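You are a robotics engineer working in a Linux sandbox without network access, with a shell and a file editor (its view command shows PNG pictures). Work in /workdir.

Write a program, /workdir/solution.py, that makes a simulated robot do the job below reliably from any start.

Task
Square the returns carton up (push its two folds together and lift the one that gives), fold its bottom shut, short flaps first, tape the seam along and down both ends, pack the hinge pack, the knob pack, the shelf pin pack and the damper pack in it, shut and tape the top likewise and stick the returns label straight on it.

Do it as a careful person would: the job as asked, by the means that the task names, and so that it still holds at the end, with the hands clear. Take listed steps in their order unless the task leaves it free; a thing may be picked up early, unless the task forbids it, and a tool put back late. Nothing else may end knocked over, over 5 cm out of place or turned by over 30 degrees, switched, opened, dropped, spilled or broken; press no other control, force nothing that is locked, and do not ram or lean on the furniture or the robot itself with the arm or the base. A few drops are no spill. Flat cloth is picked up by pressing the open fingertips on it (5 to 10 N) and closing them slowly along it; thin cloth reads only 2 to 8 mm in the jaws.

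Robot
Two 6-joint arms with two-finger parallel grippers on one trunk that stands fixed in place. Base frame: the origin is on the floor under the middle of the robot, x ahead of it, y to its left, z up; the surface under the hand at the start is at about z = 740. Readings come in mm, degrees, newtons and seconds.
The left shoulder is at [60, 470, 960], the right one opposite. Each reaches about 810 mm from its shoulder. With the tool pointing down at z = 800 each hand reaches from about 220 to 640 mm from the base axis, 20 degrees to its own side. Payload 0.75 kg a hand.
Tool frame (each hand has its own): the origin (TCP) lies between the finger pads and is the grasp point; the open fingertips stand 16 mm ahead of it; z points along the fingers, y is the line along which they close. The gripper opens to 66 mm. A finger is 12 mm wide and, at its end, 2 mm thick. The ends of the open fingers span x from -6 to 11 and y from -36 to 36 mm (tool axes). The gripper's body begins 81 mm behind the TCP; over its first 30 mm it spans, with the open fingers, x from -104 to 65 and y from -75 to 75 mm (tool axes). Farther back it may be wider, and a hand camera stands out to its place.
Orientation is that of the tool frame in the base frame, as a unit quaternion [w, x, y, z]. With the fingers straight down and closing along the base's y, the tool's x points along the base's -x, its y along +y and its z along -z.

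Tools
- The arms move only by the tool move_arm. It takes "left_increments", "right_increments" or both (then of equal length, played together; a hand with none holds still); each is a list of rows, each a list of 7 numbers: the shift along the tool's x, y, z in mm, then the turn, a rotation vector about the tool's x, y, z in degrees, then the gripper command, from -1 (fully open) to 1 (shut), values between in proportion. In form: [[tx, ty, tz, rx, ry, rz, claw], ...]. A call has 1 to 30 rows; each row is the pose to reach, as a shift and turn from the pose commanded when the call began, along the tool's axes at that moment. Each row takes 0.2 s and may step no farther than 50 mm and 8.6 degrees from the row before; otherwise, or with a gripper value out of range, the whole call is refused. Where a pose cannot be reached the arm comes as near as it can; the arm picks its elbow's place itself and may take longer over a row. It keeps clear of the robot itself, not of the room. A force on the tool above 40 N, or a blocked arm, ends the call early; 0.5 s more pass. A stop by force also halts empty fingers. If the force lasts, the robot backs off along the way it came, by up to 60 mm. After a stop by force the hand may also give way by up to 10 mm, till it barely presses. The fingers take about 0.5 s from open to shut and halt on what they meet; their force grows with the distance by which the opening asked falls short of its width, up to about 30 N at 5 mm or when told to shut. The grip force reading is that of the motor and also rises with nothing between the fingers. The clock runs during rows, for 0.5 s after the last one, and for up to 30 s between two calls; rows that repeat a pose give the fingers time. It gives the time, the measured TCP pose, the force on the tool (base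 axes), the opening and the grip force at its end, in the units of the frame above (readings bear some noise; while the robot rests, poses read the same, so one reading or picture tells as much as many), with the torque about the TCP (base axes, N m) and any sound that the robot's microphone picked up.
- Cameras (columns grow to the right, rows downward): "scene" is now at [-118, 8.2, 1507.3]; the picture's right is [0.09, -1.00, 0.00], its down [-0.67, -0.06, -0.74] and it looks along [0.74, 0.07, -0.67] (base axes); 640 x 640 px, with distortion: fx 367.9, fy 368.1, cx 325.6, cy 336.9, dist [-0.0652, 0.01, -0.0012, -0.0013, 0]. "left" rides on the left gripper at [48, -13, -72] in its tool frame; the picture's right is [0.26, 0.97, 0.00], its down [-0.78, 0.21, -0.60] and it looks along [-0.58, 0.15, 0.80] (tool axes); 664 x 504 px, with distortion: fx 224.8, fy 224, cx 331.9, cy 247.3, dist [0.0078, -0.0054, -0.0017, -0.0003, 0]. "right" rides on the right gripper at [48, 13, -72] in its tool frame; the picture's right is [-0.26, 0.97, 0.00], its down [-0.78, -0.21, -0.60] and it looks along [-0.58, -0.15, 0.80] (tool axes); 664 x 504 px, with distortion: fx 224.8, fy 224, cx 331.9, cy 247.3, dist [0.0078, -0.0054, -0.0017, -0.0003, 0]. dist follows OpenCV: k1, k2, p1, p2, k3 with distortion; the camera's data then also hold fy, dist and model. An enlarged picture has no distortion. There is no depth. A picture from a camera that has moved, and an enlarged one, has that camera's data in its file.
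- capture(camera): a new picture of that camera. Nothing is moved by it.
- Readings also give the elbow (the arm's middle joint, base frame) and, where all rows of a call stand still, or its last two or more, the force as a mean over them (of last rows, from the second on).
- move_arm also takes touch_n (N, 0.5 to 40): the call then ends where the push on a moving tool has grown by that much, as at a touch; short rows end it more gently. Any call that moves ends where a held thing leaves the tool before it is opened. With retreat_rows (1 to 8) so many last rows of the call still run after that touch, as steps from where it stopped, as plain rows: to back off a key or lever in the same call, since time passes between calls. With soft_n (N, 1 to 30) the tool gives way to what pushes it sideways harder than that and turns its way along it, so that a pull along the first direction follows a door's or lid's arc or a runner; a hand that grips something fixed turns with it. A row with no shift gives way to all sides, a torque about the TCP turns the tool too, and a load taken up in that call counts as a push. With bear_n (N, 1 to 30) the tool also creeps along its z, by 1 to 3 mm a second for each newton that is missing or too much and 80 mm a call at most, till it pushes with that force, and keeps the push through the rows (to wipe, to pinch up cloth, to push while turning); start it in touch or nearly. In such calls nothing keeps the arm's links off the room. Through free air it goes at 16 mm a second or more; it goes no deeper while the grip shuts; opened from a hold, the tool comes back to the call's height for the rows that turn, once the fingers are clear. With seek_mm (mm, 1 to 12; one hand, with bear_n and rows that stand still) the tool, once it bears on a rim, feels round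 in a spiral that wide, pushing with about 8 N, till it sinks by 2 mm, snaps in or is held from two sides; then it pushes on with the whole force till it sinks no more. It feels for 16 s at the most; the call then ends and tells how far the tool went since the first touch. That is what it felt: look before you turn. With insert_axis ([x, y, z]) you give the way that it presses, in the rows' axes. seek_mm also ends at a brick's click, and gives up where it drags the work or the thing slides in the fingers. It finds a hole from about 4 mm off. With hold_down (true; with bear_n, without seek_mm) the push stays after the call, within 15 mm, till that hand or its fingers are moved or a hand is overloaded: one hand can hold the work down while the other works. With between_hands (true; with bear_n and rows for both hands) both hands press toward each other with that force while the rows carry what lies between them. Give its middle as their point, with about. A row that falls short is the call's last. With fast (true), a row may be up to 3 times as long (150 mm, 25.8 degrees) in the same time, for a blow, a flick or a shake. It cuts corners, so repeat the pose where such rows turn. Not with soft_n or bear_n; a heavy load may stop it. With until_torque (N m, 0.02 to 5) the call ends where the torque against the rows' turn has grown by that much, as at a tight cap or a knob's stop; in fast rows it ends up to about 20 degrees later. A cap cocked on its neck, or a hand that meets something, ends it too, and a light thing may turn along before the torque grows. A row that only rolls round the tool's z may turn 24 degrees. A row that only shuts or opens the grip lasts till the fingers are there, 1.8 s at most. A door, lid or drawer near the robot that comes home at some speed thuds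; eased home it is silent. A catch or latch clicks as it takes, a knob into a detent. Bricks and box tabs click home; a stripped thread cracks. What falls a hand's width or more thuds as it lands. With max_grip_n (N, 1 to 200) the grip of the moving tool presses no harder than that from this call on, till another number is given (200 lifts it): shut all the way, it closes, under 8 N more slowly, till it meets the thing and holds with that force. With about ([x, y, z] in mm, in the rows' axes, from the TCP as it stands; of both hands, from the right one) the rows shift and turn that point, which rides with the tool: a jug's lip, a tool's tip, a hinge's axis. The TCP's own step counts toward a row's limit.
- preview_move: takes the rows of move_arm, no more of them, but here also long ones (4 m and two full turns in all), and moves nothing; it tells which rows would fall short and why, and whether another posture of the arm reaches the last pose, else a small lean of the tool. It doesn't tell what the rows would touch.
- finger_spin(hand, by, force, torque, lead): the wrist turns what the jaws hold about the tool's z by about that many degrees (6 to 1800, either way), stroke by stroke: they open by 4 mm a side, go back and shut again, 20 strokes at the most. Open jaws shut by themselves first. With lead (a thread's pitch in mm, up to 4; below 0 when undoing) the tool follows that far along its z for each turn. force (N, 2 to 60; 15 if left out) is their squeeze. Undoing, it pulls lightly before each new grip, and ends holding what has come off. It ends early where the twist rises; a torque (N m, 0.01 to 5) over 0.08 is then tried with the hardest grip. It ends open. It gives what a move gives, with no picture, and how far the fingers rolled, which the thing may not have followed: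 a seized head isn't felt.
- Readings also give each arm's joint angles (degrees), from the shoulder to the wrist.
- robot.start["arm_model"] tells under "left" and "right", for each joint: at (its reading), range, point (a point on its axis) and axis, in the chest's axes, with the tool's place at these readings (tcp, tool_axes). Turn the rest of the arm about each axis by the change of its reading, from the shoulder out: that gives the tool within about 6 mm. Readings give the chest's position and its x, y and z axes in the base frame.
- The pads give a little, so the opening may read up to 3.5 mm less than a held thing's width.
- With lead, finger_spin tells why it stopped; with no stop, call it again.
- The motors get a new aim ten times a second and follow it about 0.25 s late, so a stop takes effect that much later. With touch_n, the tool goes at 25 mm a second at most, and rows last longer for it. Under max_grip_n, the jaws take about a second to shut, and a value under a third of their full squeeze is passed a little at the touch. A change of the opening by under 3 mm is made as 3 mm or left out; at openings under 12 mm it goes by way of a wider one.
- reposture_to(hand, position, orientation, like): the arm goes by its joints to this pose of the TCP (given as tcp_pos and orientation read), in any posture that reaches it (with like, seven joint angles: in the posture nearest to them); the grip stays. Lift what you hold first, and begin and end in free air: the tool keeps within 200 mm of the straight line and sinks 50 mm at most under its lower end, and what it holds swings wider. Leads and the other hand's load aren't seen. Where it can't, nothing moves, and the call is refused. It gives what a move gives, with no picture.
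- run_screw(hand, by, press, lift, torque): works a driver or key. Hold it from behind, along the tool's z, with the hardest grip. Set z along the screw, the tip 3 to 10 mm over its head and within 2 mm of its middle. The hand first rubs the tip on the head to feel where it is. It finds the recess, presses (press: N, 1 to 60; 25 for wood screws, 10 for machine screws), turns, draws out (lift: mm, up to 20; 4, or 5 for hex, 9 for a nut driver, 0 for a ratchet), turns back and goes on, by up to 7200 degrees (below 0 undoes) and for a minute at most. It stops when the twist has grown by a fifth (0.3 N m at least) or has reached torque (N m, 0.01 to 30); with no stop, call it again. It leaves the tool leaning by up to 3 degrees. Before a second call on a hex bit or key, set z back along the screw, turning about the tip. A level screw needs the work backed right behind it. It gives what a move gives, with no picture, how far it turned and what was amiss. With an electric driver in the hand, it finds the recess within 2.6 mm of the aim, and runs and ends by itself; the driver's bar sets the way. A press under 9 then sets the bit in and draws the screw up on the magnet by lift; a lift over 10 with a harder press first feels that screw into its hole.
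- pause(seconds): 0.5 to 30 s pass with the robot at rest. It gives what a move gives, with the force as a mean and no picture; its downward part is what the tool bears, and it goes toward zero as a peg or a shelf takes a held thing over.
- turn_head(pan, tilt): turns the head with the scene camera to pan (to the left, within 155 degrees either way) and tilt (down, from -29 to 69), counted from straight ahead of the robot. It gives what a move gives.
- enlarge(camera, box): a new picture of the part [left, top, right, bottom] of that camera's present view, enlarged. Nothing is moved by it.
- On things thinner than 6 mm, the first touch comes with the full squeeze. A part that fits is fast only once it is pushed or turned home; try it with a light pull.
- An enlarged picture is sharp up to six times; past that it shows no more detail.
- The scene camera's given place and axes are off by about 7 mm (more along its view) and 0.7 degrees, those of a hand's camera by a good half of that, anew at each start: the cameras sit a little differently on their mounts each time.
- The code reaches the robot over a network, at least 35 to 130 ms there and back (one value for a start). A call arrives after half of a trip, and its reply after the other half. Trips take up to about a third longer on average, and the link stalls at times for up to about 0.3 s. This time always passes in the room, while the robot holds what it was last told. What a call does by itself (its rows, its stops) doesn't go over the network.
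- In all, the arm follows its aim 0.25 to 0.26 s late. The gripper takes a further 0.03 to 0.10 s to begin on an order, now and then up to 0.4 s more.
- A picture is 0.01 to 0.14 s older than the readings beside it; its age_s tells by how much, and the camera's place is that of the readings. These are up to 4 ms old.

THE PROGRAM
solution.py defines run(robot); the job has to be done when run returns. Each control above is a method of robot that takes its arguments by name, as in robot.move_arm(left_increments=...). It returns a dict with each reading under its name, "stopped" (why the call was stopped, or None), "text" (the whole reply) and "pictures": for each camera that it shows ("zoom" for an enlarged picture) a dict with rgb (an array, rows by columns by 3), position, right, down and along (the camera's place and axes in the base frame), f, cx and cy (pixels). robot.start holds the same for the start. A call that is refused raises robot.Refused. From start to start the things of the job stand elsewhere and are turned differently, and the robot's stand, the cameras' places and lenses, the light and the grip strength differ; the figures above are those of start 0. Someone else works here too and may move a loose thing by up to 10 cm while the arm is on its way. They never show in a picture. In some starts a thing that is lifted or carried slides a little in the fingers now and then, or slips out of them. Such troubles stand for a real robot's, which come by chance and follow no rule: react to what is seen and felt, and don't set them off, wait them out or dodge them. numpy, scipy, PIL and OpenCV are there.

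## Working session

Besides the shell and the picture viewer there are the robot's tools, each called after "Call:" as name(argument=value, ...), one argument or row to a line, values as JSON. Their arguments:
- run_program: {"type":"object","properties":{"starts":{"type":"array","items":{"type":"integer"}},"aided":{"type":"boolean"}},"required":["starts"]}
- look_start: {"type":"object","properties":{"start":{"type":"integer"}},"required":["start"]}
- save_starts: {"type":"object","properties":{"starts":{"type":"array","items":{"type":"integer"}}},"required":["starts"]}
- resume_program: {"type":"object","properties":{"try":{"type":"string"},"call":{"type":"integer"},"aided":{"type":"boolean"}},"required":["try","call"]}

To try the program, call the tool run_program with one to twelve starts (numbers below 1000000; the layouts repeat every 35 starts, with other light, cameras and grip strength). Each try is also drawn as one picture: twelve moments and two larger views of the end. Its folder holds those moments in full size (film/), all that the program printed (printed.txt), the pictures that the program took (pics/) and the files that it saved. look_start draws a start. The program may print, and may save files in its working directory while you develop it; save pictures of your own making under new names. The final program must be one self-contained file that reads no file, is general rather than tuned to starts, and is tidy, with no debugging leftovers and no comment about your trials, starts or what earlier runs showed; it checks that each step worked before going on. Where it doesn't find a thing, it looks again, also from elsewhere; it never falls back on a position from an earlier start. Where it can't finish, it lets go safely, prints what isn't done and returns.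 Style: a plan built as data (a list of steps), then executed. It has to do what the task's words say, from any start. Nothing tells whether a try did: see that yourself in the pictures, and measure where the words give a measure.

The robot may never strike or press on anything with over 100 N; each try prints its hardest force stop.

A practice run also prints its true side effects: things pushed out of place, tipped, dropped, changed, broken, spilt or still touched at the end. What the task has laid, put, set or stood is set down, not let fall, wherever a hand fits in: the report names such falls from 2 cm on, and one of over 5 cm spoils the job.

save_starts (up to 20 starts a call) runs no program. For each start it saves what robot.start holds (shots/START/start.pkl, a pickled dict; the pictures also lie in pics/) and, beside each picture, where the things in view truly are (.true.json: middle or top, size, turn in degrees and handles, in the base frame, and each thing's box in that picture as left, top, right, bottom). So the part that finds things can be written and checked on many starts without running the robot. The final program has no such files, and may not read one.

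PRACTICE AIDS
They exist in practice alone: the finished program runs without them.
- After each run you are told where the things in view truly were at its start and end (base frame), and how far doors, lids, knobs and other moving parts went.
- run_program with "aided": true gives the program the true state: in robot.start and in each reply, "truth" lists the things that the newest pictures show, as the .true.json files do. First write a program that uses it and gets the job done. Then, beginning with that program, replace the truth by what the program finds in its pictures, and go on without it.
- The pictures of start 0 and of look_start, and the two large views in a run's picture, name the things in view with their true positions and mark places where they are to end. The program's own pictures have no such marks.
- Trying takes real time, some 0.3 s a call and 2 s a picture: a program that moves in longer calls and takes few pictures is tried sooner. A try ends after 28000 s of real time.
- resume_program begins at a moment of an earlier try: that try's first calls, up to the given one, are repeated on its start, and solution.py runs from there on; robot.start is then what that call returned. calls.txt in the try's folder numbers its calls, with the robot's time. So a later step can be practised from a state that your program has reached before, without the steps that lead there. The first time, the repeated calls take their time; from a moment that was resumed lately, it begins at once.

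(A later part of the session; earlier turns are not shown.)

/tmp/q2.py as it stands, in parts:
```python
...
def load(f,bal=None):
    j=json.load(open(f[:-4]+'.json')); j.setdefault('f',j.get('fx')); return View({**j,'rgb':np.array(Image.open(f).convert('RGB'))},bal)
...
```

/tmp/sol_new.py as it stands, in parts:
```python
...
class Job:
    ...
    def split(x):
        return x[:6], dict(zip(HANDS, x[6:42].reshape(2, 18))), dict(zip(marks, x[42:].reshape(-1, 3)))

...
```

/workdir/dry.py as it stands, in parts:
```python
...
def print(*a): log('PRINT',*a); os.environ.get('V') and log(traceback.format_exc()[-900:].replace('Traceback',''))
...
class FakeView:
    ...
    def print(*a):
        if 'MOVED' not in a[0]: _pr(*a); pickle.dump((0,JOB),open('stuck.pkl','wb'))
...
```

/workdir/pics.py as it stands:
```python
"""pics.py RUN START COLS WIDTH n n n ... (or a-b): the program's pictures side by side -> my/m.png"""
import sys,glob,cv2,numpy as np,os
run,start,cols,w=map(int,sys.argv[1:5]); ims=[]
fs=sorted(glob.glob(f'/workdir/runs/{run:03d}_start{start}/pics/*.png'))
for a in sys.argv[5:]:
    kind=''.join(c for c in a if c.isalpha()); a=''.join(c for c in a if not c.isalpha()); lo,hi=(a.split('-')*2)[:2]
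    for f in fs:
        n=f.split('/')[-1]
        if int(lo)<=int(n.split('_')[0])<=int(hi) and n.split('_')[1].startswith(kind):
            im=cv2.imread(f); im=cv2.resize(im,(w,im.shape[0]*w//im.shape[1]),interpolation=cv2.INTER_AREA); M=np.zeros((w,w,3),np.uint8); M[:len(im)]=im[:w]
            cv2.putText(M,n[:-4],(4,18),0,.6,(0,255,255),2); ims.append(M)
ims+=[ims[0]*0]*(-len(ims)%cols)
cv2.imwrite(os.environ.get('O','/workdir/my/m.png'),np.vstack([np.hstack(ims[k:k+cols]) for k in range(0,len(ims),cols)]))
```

Call:
resume_program(
  try="119_start343",
  call=245,
  aided=true,
)

```text
start 343: the program ran to its end; ended at 5334 s after 2176 calls; force stops 0; side effects: none; picture: runs/127_start343/film.png
truly, at the start (base frame, mm): returns carton middle [381.0, -181.0, 742.0], turned -98.0 degrees; hinge pack middle [318.0, 40.0, 759.0], turned -96.0 degrees; returns carton inside top [337.0, -175.0, 828.0], turned -98.0 degrees; knob pack middle [310.0, 256.0, 758.0], turned -170.0 degrees; shelf pin pack middle [402.0, 102.0, 755.0], turned 119.0 degrees; damper pack middle [421.0, 275.0, 756.0], turned 84.0 degrees; returns label middle [545.0, 149.0, 815.0], turned -90.0 degrees; label feeder middle [571.0, 149.0, 777.0], turned -90.0 degrees; returns carton left bottom flap middle [297.0, -135.0, 749.0], turned to 0.0 degrees (shut 90.0, open 0.0); returns carton front bottom flap middle [288.0, -169.0, 742.0], turned to 0.0 degrees (shut 90.0, open 0.0); returns carton left wall middle [386.0, -146.0, 749.0], turned to 2.0 degrees (shut 90.0, open 0.0); returns carton left top flap middle [475.0, -158.0, 749.0], turned to 0.0 degrees (shut 90.0, open 0.0); returns carton back bottom flap middle [266.0, -337.0, 752.0],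 turned to 0.0 degrees (shut 90.0, open 0.0); returns carton front top flap middle [474.0, -194.0, 742.0], turned to 0.0 degrees (shut 90.0, open 0.0); returns carton back wall middle [359.0, -350.0, 752.0], turned to 178.0 degrees (shut 90.0, open 0.0); returns carton back top flap middle [452.0, -362.0, 752.0], turned to 0.0 degrees (shut 90.0, open 0.0)
truly, at the end (base frame, mm): returns carton middle [440.0, -69.0, 792.0], turned -35.0 degrees; shelf pin pack middle [362.0, -121.0, 800.0], turned 145.0 degrees; damper pack middle [436.0, -174.0, 799.0], turned -35.0 degrees; returns label middle [545.0, 149.0, 815.0], turned -90.0 degrees; returns carton back top flap middle [365.0, -187.0, 870.0], turned to 51.7 degrees (shut 90.0, open 0.0); red tape gun middle [250.0, -654.0, 789.0], turned -79.0 degrees; returns carton right top flap middle [456.0, -188.0, 840.0], turned to 88.9 degrees (shut 90.0, open 0.0); returns carton back wall middle [345.0, -215.0, 792.0], turned to 92.2 degrees (shut 90.0, open 0.0); returns carton right wall middle [492.0, -211.0, 792.0], turned to 87.8 degrees (shut 90.0, open 0.0)
truly, parts that move: returns carton left bottom flap turns from 90 (shut) to 0 (open) degrees: 0 at the start, 0 to 90 on the way, 89.7 at the end; returns carton front bottom flap turns from 90 (shut) to 0 (open) degrees: 0 at the start, 0 to 90.2 on the way, 90 at the end; returns carton left wall turns from 90 (shut) to 0 (open) degrees: 2 at the start, 2 to 87.8 on the way, 87.8 at the end; returns carton left top flap turns from 90 (shut) to 0 (open) degrees: 0 at the start, 0 to 104.5 on the way, 88.9 at the end; returns carton back bottom flap turns from 90 (shut) to 0 (open) degrees: 0 at the start, 0 to 90.3 on the way, 90 at the end; returns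 carton front top flap turns from 90 (shut) to 0 (open) degrees: 0 at the start, 0 to 90 on the way, 51.7 at the end; returns carton back wall turns from 90 (shut) to 0 (open) degrees: 178 at the start, 92.2 to 178 on the way, 92.2 at the end; returns carton back top flap turns from 90 (shut) to 0 (open) degrees: 0 at the start, 0 to 90 on the way, 51.7 at the end
tape: a move ended early (stopped in row 18 (right hand): the held thing left the tool; the commanded pose is now the measured one)
letting go: the tape gun is nowhere to be seen
tape: the fingers have come down on the tape gun
letting go: the tape gun is nowhere to be seen
tape: the tape gun is not where it seems to be
letting go: the tape gun is nowhere to be seen
tape: the tape gun is not where it seems to be
letting go: the tape gun is nowhere to be seen
tape: the tape gun is not where it seems to be
letting go: the tape gun is nowhere to be seen
tape: the tape gun is not where it seems to be
letting go: the tape gun is nowhere to be seen
tape: the tape gun is not where it seems to be
letting go: the tape gun is nowhere to be seen
tape: the tape gun is not where it seems to be
letting go: the tape gun is nowhere to be seen
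pack the hinge pack: the hinge pack has been moved
letting go: the tape gun is nowhere to be seen
pack the hinge pack: there is no way to put the hinge pack in the carton
letting go: the tape gun is nowhere to be seen
tape the top: the tape gun is not where it seems to be
letting go: the tape gun is nowhere to be seen
tape the top: the tape gun is not where it seems to be
letting go: the tape gun is nowhere to be seen
tape the top: the tape gun is not where it seems to be
letting go: the tape gun is nowhere to be seen
tape the top: the tape gun is not where it seems to be
letting go: the tape gun is nowhere to be seen
tape the top: the tape gun is not where it seems to be
letting go: the tape gun is nowhere to be seen
tape the top: the tape gun is not where it seems to be
letting go: the tape gun is nowhere to be seen
tape the top: the tape gun is not where it seems to be
letting go: the tape gun is nowhere to be seen
tape the top: the tape gun is not where it seems to be
letting go: the tape gun is nowhere to be seen
```

```bash
cd /workdir && cp old/solution_125.py solution.py && cmp solution.py runs/125_start360/solution.py && echo "solution.py is the file of the last batch"
```

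```text
solution.py is the file of the last batch
```

```bash
cd /workdir && ls runs/127_start343 | head -30; f=$(ls runs/127_start343/*.txt | grep -v -E "calls|printed"); echo $f; head -70 $f | cut -c1-220; grep -n -i "slip\|left the tool\|FOUND\|OK" $f | head | cut -c1-200
```

```text
calls.pkl
calls.txt
film
film.png
log.txt
mark_11.pkl
mark_12.pkl
mark_13.pkl
mark_14.pkl
mark_15.pkl
mark_16.pkl
mark_17.pkl
mark_18.pkl
mark_19.pkl
mark_20.pkl
mark_21.pkl
mark_22.pkl
mark_23.pkl
mark_home.pkl
pics
printed.txt
sees.pkl
solution.py
views.pkl
runs/127_start343/log.txt
home (460,-558,10)
  #248 carton (392,-138,-34) c88 [90,90,90,90] err(0.2,1.6,0.3) c88 [90,90,90,90]
  #249 hinge pack (342,185,1) err(-2.1,3.3,0.7)
  #250 knob pack (304,294,11) err(-3.3,3.5,0.4)
  #251 shelf pin pack (509,306,90) err(-1.4,5.7,0.2)
  #252 damper pack (419,280,84) err(-2.1,4.9,-0.1)
   #254 TRUE [488.0, -760.0, 786.0] 38.0 90 [[416.0, -816.0, 758.0]]
   seen after 1 490,-755,786 418,-812,758 [0.1 1.  0. ]
   #256 TRUE [488.0, -760.0, 786.0] 38.0 90 [[416.0, -816.0, 758.0]]
   seen after 0 489,-758,786 418,-816,758 [0.1 1.  0. ]
   #303 TRUE [511.0, -579.0, 786.0] 159.0 90 [[596.0, -612.0, 758.0]]
   seen after 1 488,-562,786 572,-598,758 [0.1 1.  0. ]
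   #305 TRUE [511.0, -579.0, 786.0] 159.0 90 [[596.0, -612.0, 758.0]]
   seen after 0 511,-575,786 596,-608,758 [0.1 1.  0. ]
   #307 TRUE [511.0, -579.0, 786.0] 159.0 90 [[596.0, -612.0, 758.0]]
   seen after 0 511,-575,786 596,-608,758 [0.1 1.  0. ]
   #352 TRUE [431.0, -556.0, 786.0] -127.0 90 [[485.0, -483.0, 758.0]]
   seen after 1 432,-554,786 486,-481,758 [0.1 1.  0. ]
   #354 TRUE [431.0, -556.0, 786.0] -127.0 90 [[485.0, -483.0, 758.0]]
   seen after 0 431,-554,786 485,-481,758 [0.1 1.  0. ]
  #399 carton (392,-138,-34) c88 [90,90,89,90] err(0.3,1.7,0.3) c88 [90,90,90,90]
   #438 TRUE [390.0, -631.0, 786.0] -52.0 90 [[333.0, -560.0, 758.0]]
   seen after 1 390,-629,786 333,-558,758 [0.1 1.  0. ]
   #440 TRUE [390.0, -631.0, 786.0] -52.0 90 [[333.0, -560.0, 758.0]]
   seen after 0 389,-630,786 332,-559,758 [0.1 1.  0. ]
   w 63.8 F [0.1, -0.3, 2.8] 
   #442 TRUE [390.0, -631.0, 786.0] -52.0 90 [[333.0, -560.0, 758.0]]
   w 63.8 F [0.7, 0.0, 2.4] 
   #444 TRUE [390.0, -631.0, 786.0] -52.0 90 [[333.0, -560.0, 758.0]]
   w 63.8 F [2.3, -0.5, 2.1] 
   #446 TRUE [390.0, -631.0, 786.0] -52.0 90 [[333.0, -560.0, 758.0]]
   w 49.6 F [-6.0, 0.1, -0.9] 
   #449 TRUE [426.0, -604.0, 780.0] -15.0 20 [[332.0, -596.0, 770.0]]
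   w 65.6 F [-7.2, -1.3, 2.6] 
   #452 TRUE [442.0, -582.0, 769.0] -12.0 0 [[347.0, -580.0, 769.0]]
  #456 tape gun (571,-660,-12) err(2.4,2.8,-0.0)
  #459 tape gun (571,-659,-12) err(1.8,2.8,-0.1)
  #462 tape gun (571,-660,-12) err(2.4,2.8,-0.0)
  #465 tape gun (571,-660,-12) err(2.1,2.6,-0.1)
  #473 hold [-4.4  0.5 -1.9] [ 0.1  2.1 -0.3] w 21.8 err [2.3 3.5 0.1] [1.7 2.5 0.3]
#475 move_arm: heard: thud stopped in row 18 (right hand): the held thing left the tool; the commanded pose is now the measured one
PRINT tape: a move ended early (stopped in row 18 (right hand): the held thing left the tool; the commanded pose is now the measured one)
  #482 carton (392,-138,-34) c88 [90,90,89,90] err(0.2,1.7,0.3) c88 [90,90,90,90]
PRINT letting go: the tape gun is nowhere to be seen
  #520 carton (392,-138,-34) c88 [90,90,89,90] err(0.2,1.7,0.3) c88 [90,90,90,90]
   #559 TRUE [248.0, -650.0, 789.0] -70.0 90 [[215.0, -562.0, 772.0]]
   seen after 1 272,-681,786 236,-597,758 [0.1 1.  0. ]
   #562 TRUE [248.0, -650.0, 789.0] -70.0 90 [[215.0, -562.0, 772.0]]
   seen after 1 271,-680,786 235,-596,758 [0.1 1.  0. ]
   w 65.6 F [0.8, -1.1, 1.8] thud
   #564 TRUE [250.0, -655.0, 789.0] -79.0 90 [[232.0, -564.0, 772.0]]
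   w 66.0 F [1.5, -2.8, 15.2] thud
   #566 TRUE [251.0, -659.0, 792.0] -80.0 90 [[234.0, -566.0, 781.0]]
PRINT tape: the fingers have come down on the tape gun
  #571 carton (392,-138,-34) c88 [90,90,89,90] err(0.2,1.7,0.3) c88 [90,90,90,90]
PRINT letting go: the tape gun is nowhere to be seen
  #609 carton (392,-138,-34) c88 [90,90,89,90] err(0.2,1.7,0.3) c88 [90,90,90,90]
   #651 TRUE [250.0, -654.0, 789.0] -79.0 90 [[233.0, -562.0, 772.0]]
   seen after 4 268,-688,786 248,-599,758 [0.1 1.  0. ]
   #658 TRUE [250.0, -654.0, 789.0] -79.0 90 [[233.0, -562.0, 772.0]]
   seen after 5 268,-688,786 248,-599,758 [0.1 1.  0. ]
   #665 TRUE [250.0, -654.0, 789.0] -79.0 90 [[233.0, -562.0, 772.0]]
   seen after 5 267,-685,786 247,-596,758 [0.1 1.  0. ]
   #672 TRUE [250.0, -654.0, 789.0] -79.0 90 [[233.0, -562.0, 772.0]]
   seen after 5 268,-688,786 248,-599,758 [0.1 1.  0. ]
   #679 TRUE [250.0, -654.0, 789.0] -79.0 90 [[233.0, -562.0, 772.0]]
   seen after 5 268,-688,786 248,-599,758 [0.1 1.  0. ]
PRINT tape: the tape gun is not where it seems to be
  #682 carton (392,-138,-34) c88 [90,90,89,90] err(0.2,1.7,0.3) c88 [90,90,90,90]
PRINT letting go: the tape gun is nowhere to be seen
41:#475 move_arm: heard: thud stopped in row 18 (right hand): the held thing left the tool; the commanded pose is now the measured one
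42:PRINT tape: a move ended early (stopped in row 18 (right hand): the held thing left the tool; the commanded pose is now the measured one)
141:OK False
```

View /workdir/runs/127_start343/film.png

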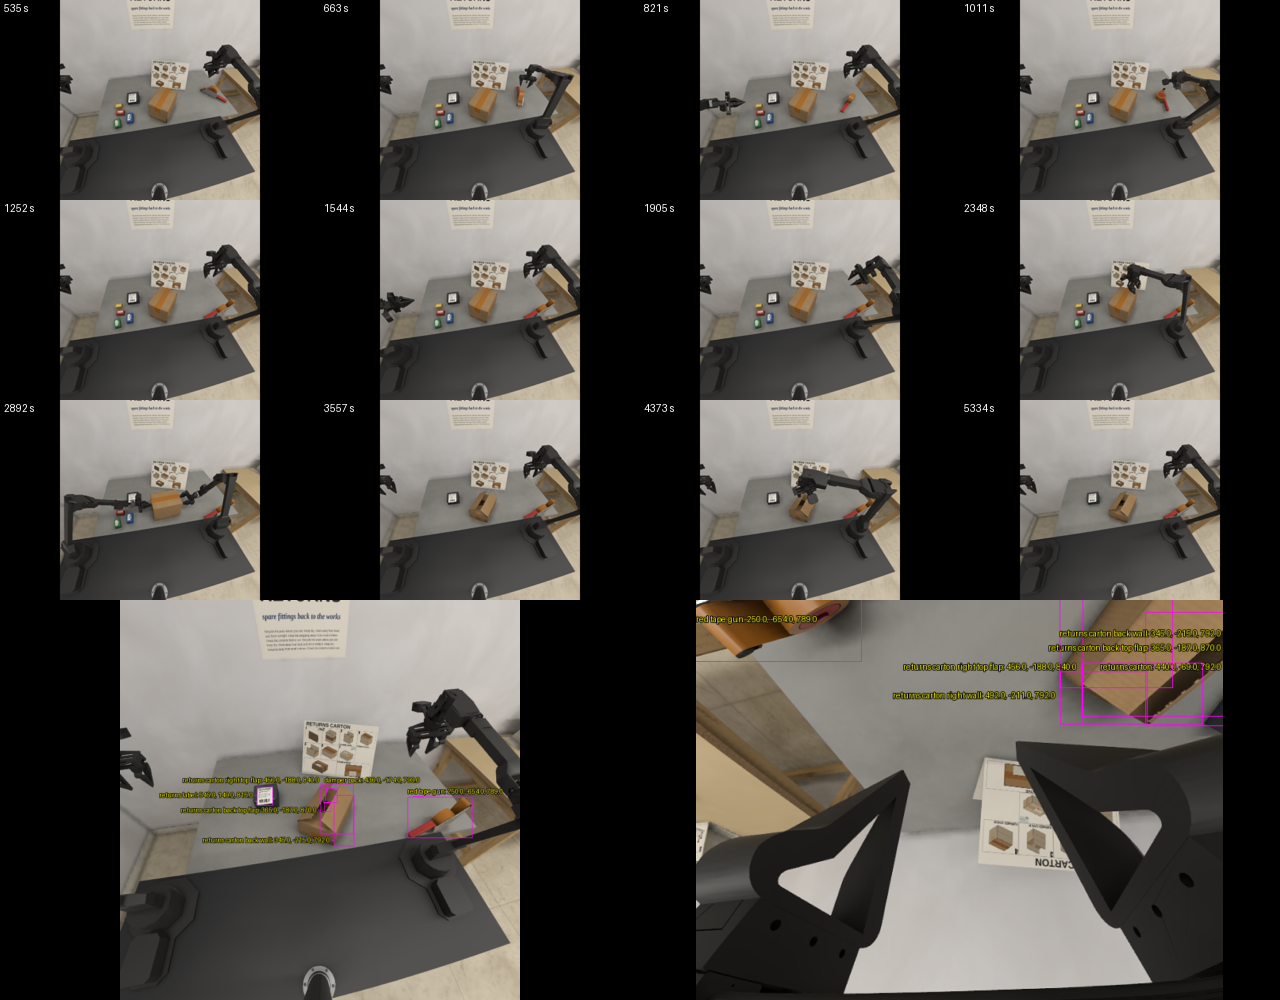

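```bash
cd /workdir && cat > /tmp/ls127.py <<'E'
import json,glob
fs=sorted(glob.glob('/workdir/runs/127_start343/pics/*.png'),key=lambda f:int(f.split('/')[-1].split('_')[0]))
print(len(fs))
import os
last=None
for f in fs[:260]:
    t=f[:-4]+'.true.json'
    j=json.load(open(f[:-4]+'.json'))
    n=f.split('/')[-1][:-4]
    if 380<int(n.split('_')[0])<900: print(n,[round(x) for x in j['position']],end=' | ')
E
python3 /tmp/ls127.py | cut -c1-5000; echo; sed -n 310,325p runs/127_start343/calls.txt; head -3 runs/127_start343/calls.txt; ls runs/127_start343/pics | head -5; cat dev/harness.py | head -120
```

```text
1062
381_left [330, 426, 1088] | 386_right [336, -562, 1161] | 390_right [413, -374, 1021] | 392_right [254, -570, 999] | 394_right [310, -134, 1159] | 396_right [269, -412, 985] | 398_right [387, -260, 1054] | 400_zoom [-128, -14, 1493] | 402_right [371, -611, 996] | 413_zoom [-128, -14, 1493] | 414_zoom [-128, -14, 1493] | 415_zoom [-128, -14, 1493] | 416_zoom [-128, -14, 1493] | 419_left [267, 91, 1053] | 421_left [341, 105, 1108] | 423_left [488, 158, 949] | 425_left [265, 408, 929] | 427_left [282, 324, 960] | 431_left [330, 426, 1089] | 436_right [336, -561, 1162] | 439_right [414, -374, 1021] | 441_right [255, -570, 1000] | 443_right [311, -132, 1159] | 446_right [270, -412, 984] | 448_right [388, -258, 1054] | 450_zoom [-128, -14, 1493] | 452_right [564, -339, 990] | 454_zoom [-128, -14, 1493] | 455_zoom [-128, -14, 1493] | 456_zoom [-128, -14, 1493] | 457_zoom [-128, -14, 1493] | 460_left [267, 89, 1053] | 462_left [341, 105, 1108] | 464_left [488, 158, 949] | 466_left [264, 407, 929] | 468_left [281, 324, 960] | 472_left [330, 426, 1090] | 477_right [336, -561, 1163] | 480_right [412, -374, 1020] | 482_right [254, -570, 999] | 484_right [311, -133, 1159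] | 487_right [271, -411, 985] | 489_right [388, -258, 1054] | 491_zoom [-128, -14, 1493] | 493_right [398, -614, 999] | 496_zoom [-128, -14, 1493] | 498_zoom [-128, -14, 1493] | 500_zoom [-128, -14, 1493] | 503_zoom [-128, -14, 1493] | 506_zoom [-128, -14, 1493] | 509_zoom [-128, -14, 1493] | 512_right [387, -620, 931] | 516_zoom [-128, -14, 1493] | 519_right [386, -620, 929] | 526_zoom [-128, -14, 1493] | 527_right [388, -621, 973] | 536_zoom [-128, -14, 1493] | 537_zoom [-128, -14, 1493] | 540_zoom [-128, -14, 1493] | 541_zoom [-128, -14, 1493] | 542_zoom [-128, -14, 1493] | 546_left [267, 90, 1054] | 548_left [342, 104, 1108] | 550_left [489, 159, 950] | 552_left [265, 407, 929] | 554_left [282, 325, 959] | 557_left [331, 426, 1087] | 562_right [336, -562, 1162] | 565_right [413, -376, 1020] | 567_right [254, -570, 998] | 570_right [311, -133, 1159] | 572_right [271, -411, 986] | 574_right [387, -259, 1053] | 576_zoom [-128, -14, 1493] | 578_right [564, -339, 989] | 580_zoom [-128, -14, 1493] | 581_zoom [-128, -14, 1493] | 582_zoom [-128, -14, 1493] | 583_zoom [-128, -14, 1493] | 586_left [267, 91, 1053] | 588_left [341, 104, 1109] | 590_left [488, 159, 949] | 592_left [264, 406, 930] | 594_left [281, 325, 960] | 597_left [331, 426, 1089] | 603_right [335, -562, 1162] | 606_right [413, -375, 1020] | 608_right [254, -571, 999] | 610_right [312, -133, 1160] | 612_right [270, -412, 983] | 614_right [388, -258, 1053] | 616_zoom [-128, -14, 1493] | 618_right [286, -669, 999] | 619_zoom [-128, -14, 1493] | 622_zoom [-128, -14, 1493] | 624_zoom [-128, -14, 1493] | 628_zoom [-128, -14, 1493] | 629_zoom [-128, -14, 1493] | 633_zoom [-128, -14, 1493] | 634_zoom [-128, -14, 1493] | 635_zoom [-128, -14, 1493] | 638_left [266, 91, 1053] | 640_left [342, 105, 1108] | 642_left [489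, 158, 950] | 644_left [264, 408, 930] | 646_left [282, 324, 959] | 649_left [331, 427, 1089] | 654_right [336, -562, 1163] | 657_right [412, -375, 1020] | 660_right [255, -570, 998] | 662_right [311, -132, 1160] | 664_right [270, -412, 986] | 666_right [387, -259, 1054] | 668_zoom [-128, -14, 1493] | 670_right [565, -338, 990] | 672_zoom [-128, -14, 1493] | 673_zoom [-128, -14, 1493] | 674_zoom [-128, -14, 1493] | 675_zoom [-128, -14, 1493] | 678_left [267, 89, 1053] | 680_left [341, 104, 1108] | 682_left [489, 158, 949] | 684_left [264, 408, 930] | 686_left [282, 326, 960] | 689_left [331, 426, 1089] | 695_right [336, -562, 1162] | 698_right [413, -374, 1021] | 700_right [255, -570, 998] | 702_right [311, -132, 1159] | 704_right [271, -413, 985] | 706_right [386, -260, 1055] | 708_zoom [-128, -14, 1493] | 709_zoom [-128, -14, 1493] | 710_zoom [-128, -14, 1493] | 711_zoom [-128, -14, 1493] | 713_right [286, -678, 1000] | 714_zoom [-128, -14, 1493] | 716_zoom [-128, -14, 1493] | 717_zoom [-128, -14, 1493] | 718_zoom [-128, -14, 1493] | 720_right [285, -678, 1000] | 721_zoom [-128, -14, 1493] | 724_zoom [-128, -14, 1493] | 725_zoom [-128, -14, 1493] | 726_zoom [-128, -14, 1493] | 728_right [284, -675, 998] | 729_zoom [-128, -14, 1493] | 731_zoom [-128, -14, 1493] | 732_zoom [-128, -14, 1493] | 733_zoom [-128, -14, 1493] | 735_right [285, -678, 1000] | 736_zoom [-128, -14, 1493] | 738_zoom [-128, -14, 1493] | 739_zoom [-128, -14, 1493] | 740_zoom [-128, -14, 1493] | 743_zoom [-128, -14, 1493] | 744_zoom [-128, -14, 1493] | 747_zoom [-128, -14, 1493] | 748_zoom [-128, -14, 1493] | 749_zoom [-128, -14, 1493] | 752_left [267, 91, 1054] | 754_left [341, 105, 1109] | 756_left [490, 158, 950] | 758_left [265, 408, 929] | 760_left [282, 325, 960] | 764_left [330, 425, 1089] | 769_right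 [336, -562, 1162] | 772_right [413, -375, 1021] | 774_right [254, -571, 999] | 776_right [310, -131, 1159] | 778_right [271, -410, 985] | 780_right [388, -260, 1054] | 782_zoom [-128, -14, 1493] | 784_right [564, -3

310 667.2 s move_arm
311 668.6 s move_arm
312 670.1 s move_arm
313 674.5 s move_arm
314 675.9 s move_arm
315 678.7 s move_arm
316 681.3 s move_arm
317 681.4 s enlarge
318 681.7 s enlarge
319 682.1 s enlarge
320 682.4 s enlarge
321 687.8 s move_arm
322 692.6 s move_arm
323 692.7 s capture
324 696.4 s move_arm
325 696.5 s capture
1 0.8 s reposture_to
2 1.6 s reposture_to
3 4.8 s move_arm
1001_right.json
1001_right.png
1003_right.json
1003_right.png
1005_right.json

# ======================================================= development harness
import base64, builtins, json, os, pickle, sys, time, traceback, types, zlib
from PIL import Image
np.set_printoptions(precision=1, suppress=True, linewidth=220)
_mod = types.ModuleType('sol'); sys.modules['sol'] = _mod
for _n, _c in list(globals().items()):
    if isinstance(_c, type) and _c.__module__ == Pose.__module__ and _n != 'Pose':
        _c.__module__ = 'sol'; setattr(_mod, _n, _c)
Pose.__module__ = 'sol'; _mod.Pose = Pose
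Rig.__getstate__ = lambda s: {k: v for k, v in s.__dict__.items() if k != 'robot'}
View.__getstate__ = lambda s: {**{k: v for k, v in s.__dict__.items() if k in ('told', 'pose', 'lens', 'distortion', 'balance')}, 'value': np.zeros((len(s.value), 0))}
Rig.heard = ''; Rig.reserve = 10; Job.gun_home = None; Job.pile_heights = {'hinge pack': 38, 'knob pack': 36}
def log(*a):
    with open('log.txt', 'a') as f: builtins.print(*a, file=f)
class Spy:
    def __init__(s, robot, n=0):
        s.robot, s.n, s.start, s.Refused, s.t = robot, n, robot.start, robot.Refused, robot.start.get('t', 0)
        s.truth = {t['name']: t for t in robot.start.get('truth', [])}; s.picture = None; s.keep = False; s.fresh = []
    def __getattr__(s, name):
        def call(**k):
            s.n += 1
            try: r = getattr(s.robot, name)(**k)
            except s.robot.Refused as e:
                log(f'#{s.n} REFUSED {name}: {str(e)[:200]}'); raise
            s.t = r.get('t', s.t)
            if 'truth' in r: s.truth = {**s.truth, **{t['name']: t for t in r['truth']}}; s.fresh = [t['name'] for t in r['truth']]
            extra = [l for l in r['text'].split('\n') if l.strip() and not l.startswith(('t:', 'left_', 'right_', 'chest', 'head pan', 'right joints', 'left joints', 'stops so far'))]
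            if extra and name not in ('capture', 'enlarge', 'turn_head'): log(f'#{s.n} {name}:', *[e[:200] for e in extra])
            for p in (r.get('pictures') or {}).values(): s.picture = p
            with open('calls.pkl', 'ab') as f: pickle.dump((s.n, name, k, {a: b for a, b in r.items() if a != 'pictures' or s.keep}), f)
            return r
        return call
def true_carton(T):
    """pose (z toward the carton's top) and corner angle"""
    g = lambda n: T.get('returns carton' + n)
    pts = {}
    for w, d in (('front', (0, -1)), ('back', (0, 1)), ('left', (-1, 0)), ('right', (1, 0))):
        for e, u in (('top', 1), ('bottom', -1)):
            if g(f' {w} {e} flap'): pts[(d[0] * 121.8, d[1] * 86.8, u * (50.5 if d[1] else 46.9))] = g(f' {w} {e} flap')['pivot']
        t = g('' if w == 'front' else f' {w} wall')
        if t: pts[(d[0] * 121.8, d[1] * 86.8, 0)] = t['centre']
    if len(pts) < 4: return None
    A = np.array(list(pts)) * (-1, 1, 1); B = np.array(list(pts.values()), float)
    R = Rotation.align_vectors(B - B.mean(0), A - A.mean(0))[0].as_matrix()
    return Pose(B.mean(0) - R @ A.mean(0), R)
def tr(*names):
    T = SPY.truth
    log('    T', *[f"{''.join(w[:2] if w in('back',) else w[0] for w in k.split()[2:4])}={t['now']:.0f}" for k, t in sorted(T.items(), key=lambda kv: kv[0].split()[::-1]) if 'now' in t and abs(t['now']) > 2.5 and k in SPY.fresh and 'right wall' not in k and 'back wall' not in k],
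        *[f"| {k.split()[-2][:3]}{k.split()[-1][:3]} {np.array(t['centre']).astype(int)} y{t['yaw']:.0f} t{t['tilt']:.0f}" for k, t in T.items() if k in ('returns carton',) + names])
def st(note='', hands=HANDS):
    out = []
    for h in ([hands] if isinstance(hands, str) else hands):
        a = RIG.arms[h]
        out.append(f"{h[0]} {a.pose.p.round().astype(int)} e{(a.pose.p - a.target.p)} q{np.round(a.joints - a.goal, 1)} F{np.round(RIG.readings[h + '_ft_force']).astype(int)} w{RIG.width(h)}")
    log(f'#{SPY.n} t{SPY.t:.0f} {note}:', ' ; '.join(out))
def pic(name, at=None, span=500, camera='scene'):
    if at is not None and RIG.overview is None: RIG.look()
    v = RIG.look(camera, None if at is None else np.array(at, float), span)
    Image.fromarray(v.rgb).save(name + '.png'); pickle.dump((SPY.picture, v.pose, RIG.arms, SPY.truth), open(name + '.pkl', 'wb'))
    return v
def mark(name):
    os.makedirs('marks', exist_ok=True); pickle.dump((SPY.n, JOB), open(f'mark_{name}.pkl', 'wb')); log(f'== mark {name} #{SPY.n} t{SPY.t:.0f}')
_leg = Rig.leg
def _checked_leg(arm, state, waypoint):
    way = _leg(arm, state, waypoint); c, r = arm.balls(way[:, :6], None, NOTHING)
    for name, boxes in RIG.obstacles.items():
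        g = min([(box_distance(b, c) - r).min() for b in boxes], default=99)
        if g < (-7 if name == 'table' else 2) and name != 'carton' and name not in JOB.packed and not (name in LOOKS and norm((JOB.places[name] @ BULKS[name][-2 if name == 'tape gun' else 0][0]) - c[:, 0]).min() < (95 if name == 'label' else 70) and (name not in PACKS or arm.opening > 55 or arm.opening == 22)): log(f'    !! #{SPY.n + 1} {arm.name} near {name}: {g:.0f}'); os.environ.get('B') and log('ball', [np.unravel_index((box_distance(b, c) - r).argmin(), c.shape[:2])[1] for b in boxes], [(box_distance(b, c) - r).min().round() for b in boxes], arm.pose_at(way[-1, :6]).p)
    if strain(arm, way[-1, :6]) > 10.3: log(f'    !! #{SPY.n + 1} {arm.name} strain {strain(arm, way[-1, :6]):.1f}')
    return way
Rig.leg = staticmethod(_checked_leg)
_move = Rig.move
def _checked_move(s, *a, **k):
    out = _move(s, *a, **k); (c, r), (d, e) = *[a.balls(a.goal, None, NOTHING if a.load and not a.load[0] else None) for a in (s.left, s.right)],
    g = (norm(c[0][:, None] - d[0]) - r[:, None] - e).min()
    if g < 5: log(f'    !! #{SPY.n} arms {g:.0f} apart'); os.environ.get('B') and log(np.unravel_index((norm(c[0][:, None] - d[0]) - r[:, None] - e).argmin(), (len(r), len(e))), s.left.target.p, s.right.target.p)
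    return out
Rig.move = _checked_move
KNOWN = {'left': [.45, .4, -.35, -3.0, .45, -1.5, 0, -2, 1.7, .2, 0, -.45], 'right': [.4, -.35, .3, -1.9, 1.6, -1.3, 5.5, 1, -1.7, -.2, -.1, .4]}
def run(robot):
    global SPY, JOB, RIG, UNTIL
    if STATE and robot.start['t'] > 5:
        (n, JOB), UNTIL = min(((pickle.loads(zlib.decompress(base64.b64decode(a))), u) for a, u in STATE), key=lambda s: abs(s[0][1].rig.readings['t'] - robot.start['t']) + norm(np.subtract(s[0][1].rig.readings['left_tcp_pos'], robot.start['left_tcp_pos']))); SPY = Spy(robot, n); JOB.rig.robot = SPY; JOB.rig.read(robot.start)
    else:
        SPY = Spy(robot); JOB = Job(SPY)
    RIG = JOB.rig
    try: experiment(JOB, RIG)
    except Exception:
        log(traceback.format_exc()[-1500:])
        try: pic('fail'); tr()
        except Exception: pass
def strain(arm, q):
    places, ax, links = arm.chain(q)
    t = sum(w * np.cross(ax[1], places[k] + links[k] @ p - places[1])[2] for k, p, w in LINK_WEIGHTS) / 1000
    return -t + (arm.torques(q, -arm.load[0] * Z, arm.load[1])[1] if arm.load else 0)
def carton_truth(T, near=-60):
    P = true_carton(T)
    if P is None: return None
    a = T['returns carton left wall']['now'] if 'returns carton left wall' in T else T.get('returns carton right wall', {'now': 180 - T.get('returns carton back wall', {'now': 90})['now']})['now']
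    if abs(P.R[2, 2]) < .5 or P.p[2] < 780:
        b = T.get('returns carton back wall'); c = T.get('returns carton'); l = T.get('returns carton left wall')
        if c: e = turn(c['yaw'] * Z) @ X; p = np.array(c['centre']) + 85 * cos(a) * e
        elif b and l: e = unit((np.array(b['centre']) - l['centre']) * (1, 1, 0)); p = np.array(b['centre']) - 85 * cos(a) * e
        else: return None
        return Carton(Pose(p, axes(-np.cross(Z, e), x=e)), a)
    g = lambda w, e: T.get(f'returns carton {w} {e} flap', {})
    zs = {e: np.mean([g(w, e)['pivot'][2] for w in ('front', 'back', 'left', 'right') if g(w, e)] or [P.p[2]]) for e in ('top', 'bottom')}
    end = max(zs, key=zs.get); Q = Pose(P.p, turn((wrap(P.yaw - near, 180) + near) * Z)); fl = np.zeros(4)
    mid = lambda w: np.mean([np.array(q) for q in [g(w, 'top').get('pivot'), g(w, 'bottom').get('pivot'), T.get('returns carton' + ('' if w == 'front' else f' {w} wall'), {}).get('centre')] if q is not None] or [np.full(3, np.nan)], 0)
    d, f = mid('right') - mid('left'), mid('back') - mid('front'); corner = a if end == 'bottom' else 180 - a
    if np.isfinite(d).all(): Q = Pose((mid('right') + mid('left')) / 2, turn((wrap(angle_of(*d[:2]) - near, 180) + near) * Z))
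    elif np.isfinite(f).all(): Q = Pose((mid('back') + mid('front')) / 2, turn((wrap(angle_of(*f[:2]) - corner - near, 180) + near) * Z))
    for w in ('front', 'back', 'left', 'right'):
        if g(w, end): fl[int(round(angle_of(*(Q.inverse @ g(w, end)['pivot'])[:2]) / 90) + 1) % 4] = g(w, end)['now']
    out = Carton(Q, corner, fl, 0 if P.p[2] > 830 else 90); out.tilt = np.degrees(np.arccos(min(1, abs(P.R[2, 2])))); out.z = P.p[2]
    return out
```

```bash
cd /workdir && python3 pics.py 127 343 3 460 541 616 618 619 708 713
```

```text
(no output)
```

View /workdir/my/m.png

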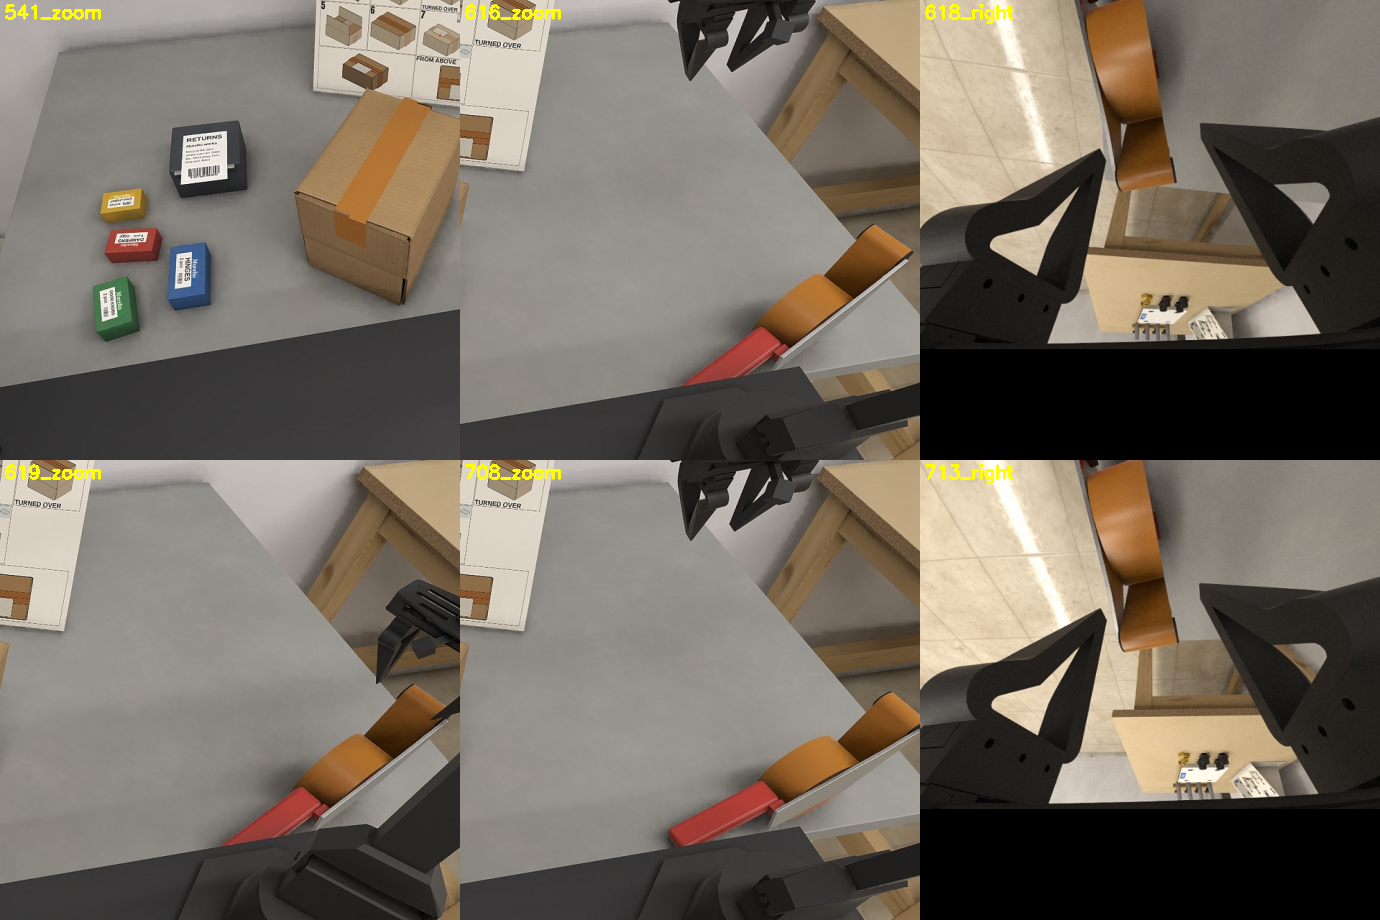

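```bash
cd /workdir && grep -n "views.pkl\|sees.pkl" -B3 -A3 dev/p.py | cut -c1-260; cat lab.py | head -30 | cut -c1-220; ls /tmp/*.py | head -40; sed -n 473,484p runs/127_start343/calls.txt; grep -n "def room_for" -A22 prog/40_rig.py; grep -n "def travel" -A32 prog/40_rig.py
```

```text
15-    def look(s, camera='scene', at=None, span=500):
16-        v = _look(s, camera, at, span); v.n = SPY.n
17-        ok, png = cv2.imencode('.png', v.rgb)
18:        with open('views.pkl', 'ab') as f: pickle.dump((SPY.n, camera, {**SPY.picture, 'rgb': png, 'balance': v.balance}, v.pose, {h: (a.joints, a.pose) for h, a in s.arms.items()}, fresh()), f)
19-        return v
20-    Rig.look = look
21-    _find = Job.find
--
27-    _see = Job.see_carton
28-    def see(s, *g, **k):
29-        n0 = SPY.n; g = g or (s.carton,)
30:        with open('sees.pkl', 'ab') as f: pickle.dump((n0, g, k.get('hands', ())), f)
31-        C = _see(s, *g, **k); Q = carton_truth(fresh(), C.pose.yaw) if fresh() else None
32-        if s.rig.left.camera: log(f'  #{SPY.n} carton {brief(C.pose)} c{C.corner:.0f} [{ints(C.upper)}]', Q and f'{delta(C.pose, Q.pose)} c{Q.corner:.0f} [{ints(Q.upper)}]' + (f' TILT {Q.tilt:.0f}' if getattr(Q, 'tilt', 0) > 2 else ''))
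33-        return C
import glob as _g
for _f in sorted(_g.glob('/workdir/prog/*.py'))+['/workdir/dev/harness.py']: exec(compile(open(_f).read(),_f,'exec'))
log=print
def rd(n): return _g.glob(f'/workdir/runs/{n:03d}_*')[0] if isinstance(n,int) else f'/workdir/runs/{n[0]:03d}_start{n[1]}'
def ld(n,name): return pickle.load(open(f'{rd(n)}/{name}.pkl','rb'))
def calls(n):
    out=[]
    with open(rd(n)+'/calls.pkl','rb') as f:
        while True:
            try: out.append(pickle.load(f))
            except EOFError: return out
def ldview(n,name):
    p,pose,arms,T=ld(n,name); v=View(p); v.pose=pose; return v,arms,T
def sheet(ims,cols,w=None,out='/workdir/my/m.png'):
    if w: ims=[cv2.resize(i,(w,int(i.shape[0]*w/i.shape[1])),interpolation=cv2.INTER_AREA) for i in ims]
    W=max(i.shape[1] for i in ims);H=max(i.shape[0] for i in ims)
    M=np.zeros((H*((len(ims)+cols-1)//cols),W*cols,3),np.uint8)
    for k,i in enumerate(ims): M[(k//cols)*H:(k//cols)*H+i.shape[0],(k%cols)*W:(k%cols)*W+i.shape[1]]=i
    Image.fromarray(M).save(out)
def sketch(im,view,shape,col=(0,255,0)):
    for solid in shape:
        cv2.polylines(im,[cv2.convexHull(np.round(np.clip(view.pixels(solid),-5000,5000)*8).astype(np.int32))],True,col,1,cv2.LINE_AA,3)
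    return im
def truth_of(n):
    T={}
    for f in _g.glob(f'/workdir/shots/{n}/pics/*.true.json'):
        d=json.load(open(f)); d=d if isinstance(d,list) else d.get('things',d)
        for t in d: T[t['name']]=t
    return T
def layout_of(n):
/tmp/e.py
/tmp/e1.py
/tmp/e2.py
/tmp/e3.py
/tmp/e4.py
/tmp/e5.py
/tmp/e6.py
/tmp/g.py
/tmp/k.py
/tmp/l1.py
/tmp/l2.py
/tmp/lay.py
/tmp/ls127.py
/tmp/m.py
/tmp/m358.py
/tmp/o1.py
/tmp/q.py
/tmp/q2.py
/tmp/red.py
/tmp/s.py
/tmp/sol100.py
/tmp/sol_new.py
/tmp/t.py
/tmp/t1.py
/tmp/t10.py
/tmp/t11.py
/tmp/t12.py
/tmp/t2.py
/tmp/t3.py
/tmp/t4.py
/tmp/t5.py
/tmp/t6.py
/tmp/t7.py
/tmp/t8.py
/tmp/t9.py
/tmp/tab.py
/tmp/u.py
/tmp/v.py
473 1034.5 s capture
474 1040.0 s move_arm
475 1044.5 s move_arm
476 1045.3 s reposture_to
477 1046.1 s reposture_to
478 1047.3 s move_arm
479 1048.1 s reposture_to
480 1051.6 s move_arm
481 1052.4 s reposture_to
482 1052.5 s enlarge
483 1053.6 s enlarge
484 1055.0 s move_arm
196:    def room_for(self, hand, poses, ignore=(), opening=None, carried=None):
197-        """The least distance from the obstacles of a hand that follows these poses; very low if it cannot."""
198-        arm = self.arms[hand]
199-        if not all(arm.postures(pose, self.reserve) for pose in poses[::-1]):
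200-            return -np.inf
201-        try:
202-            way = arm.track(self.posture_for(hand, poses), poses[1:])
203-        except Unreachable:
204-            return -np.inf
205-        if len(way) > 1 and np.abs(way[:, 4]).min() < 7:  # the wrist would be straight, where it spins
206-            return -np.inf
207-        return self.clearance(hand, way, HANDS + tuple(ignore), opening, carried).min()
208-
209-    def travel(self, hand, goal, then=(), opening=None):
210-        """Takes a hand through free air to a posture, or to a pose from which it can follow `then`."""
211-        arm = self.arms[hand]
212-        end = goal if isinstance(goal, np.ndarray) else self.posture_for(hand, [goal, *then])
213-        other = self.arms[other_hand(hand)]
214-        if not other.effort.any() and self.clearance(hand, end, ignore=self.obstacles)[0] < 10:
215-            self.follow_route(other.name, REST)
216-        if np.abs(end - arm.goal).max() > .05 or opening not in (None, arm.opening):
217-            self.follow_route(hand, end, opening)
218-
209:    def travel(self, hand, goal, then=(), opening=None):
210-        """Takes a hand through free air to a posture, or to a pose from which it can follow `then`."""
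211-        arm = self.arms[hand]
212-        end = goal if isinstance(goal, np.ndarray) else self.posture_for(hand, [goal, *then])
213-        other = self.arms[other_hand(hand)]
214-        if not other.effort.any() and self.clearance(hand, end, ignore=self.obstacles)[0] < 10:
215-            self.follow_route(other.name, REST)
216-        if np.abs(end - arm.goal).max() > .05 or opening not in (None, arm.opening):
217-            self.follow_route(hand, end, opening)
218-
219-    def follow_route(self, hand, end, opening=None):
220-        """Takes an arm along a clear route; if it falls short on the way, it goes on more slowly from there."""
221-        route = self.route(hand, end)
222-        try:
223-            self.move(speed=200, opening=opening, **{hand: route})
224-        except Unreachable as trouble:
225-            print(f"{trouble}; going on")
226-            self.move(speed=100, opening=opening, **{hand: self.route(hand, end)})
227-
228-    def rest(self):
229-        """Takes both arms out of the scene camera's way."""
230-        for hand in HANDS:
231-            self.travel(hand, REST)
232-
233-    # Looking
234-
235-    def look(self, camera="scene", at=None, span=500):
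236-        """A new view; with `at`, of the scene camera enlarged to show `span` mm around that place."""
237-        if at is None:
238-            view = View(self.call("capture", camera=camera)["pictures"][camera])
239-        else:
240-            whole = self.overview
241-            size = len(whole.value)
```

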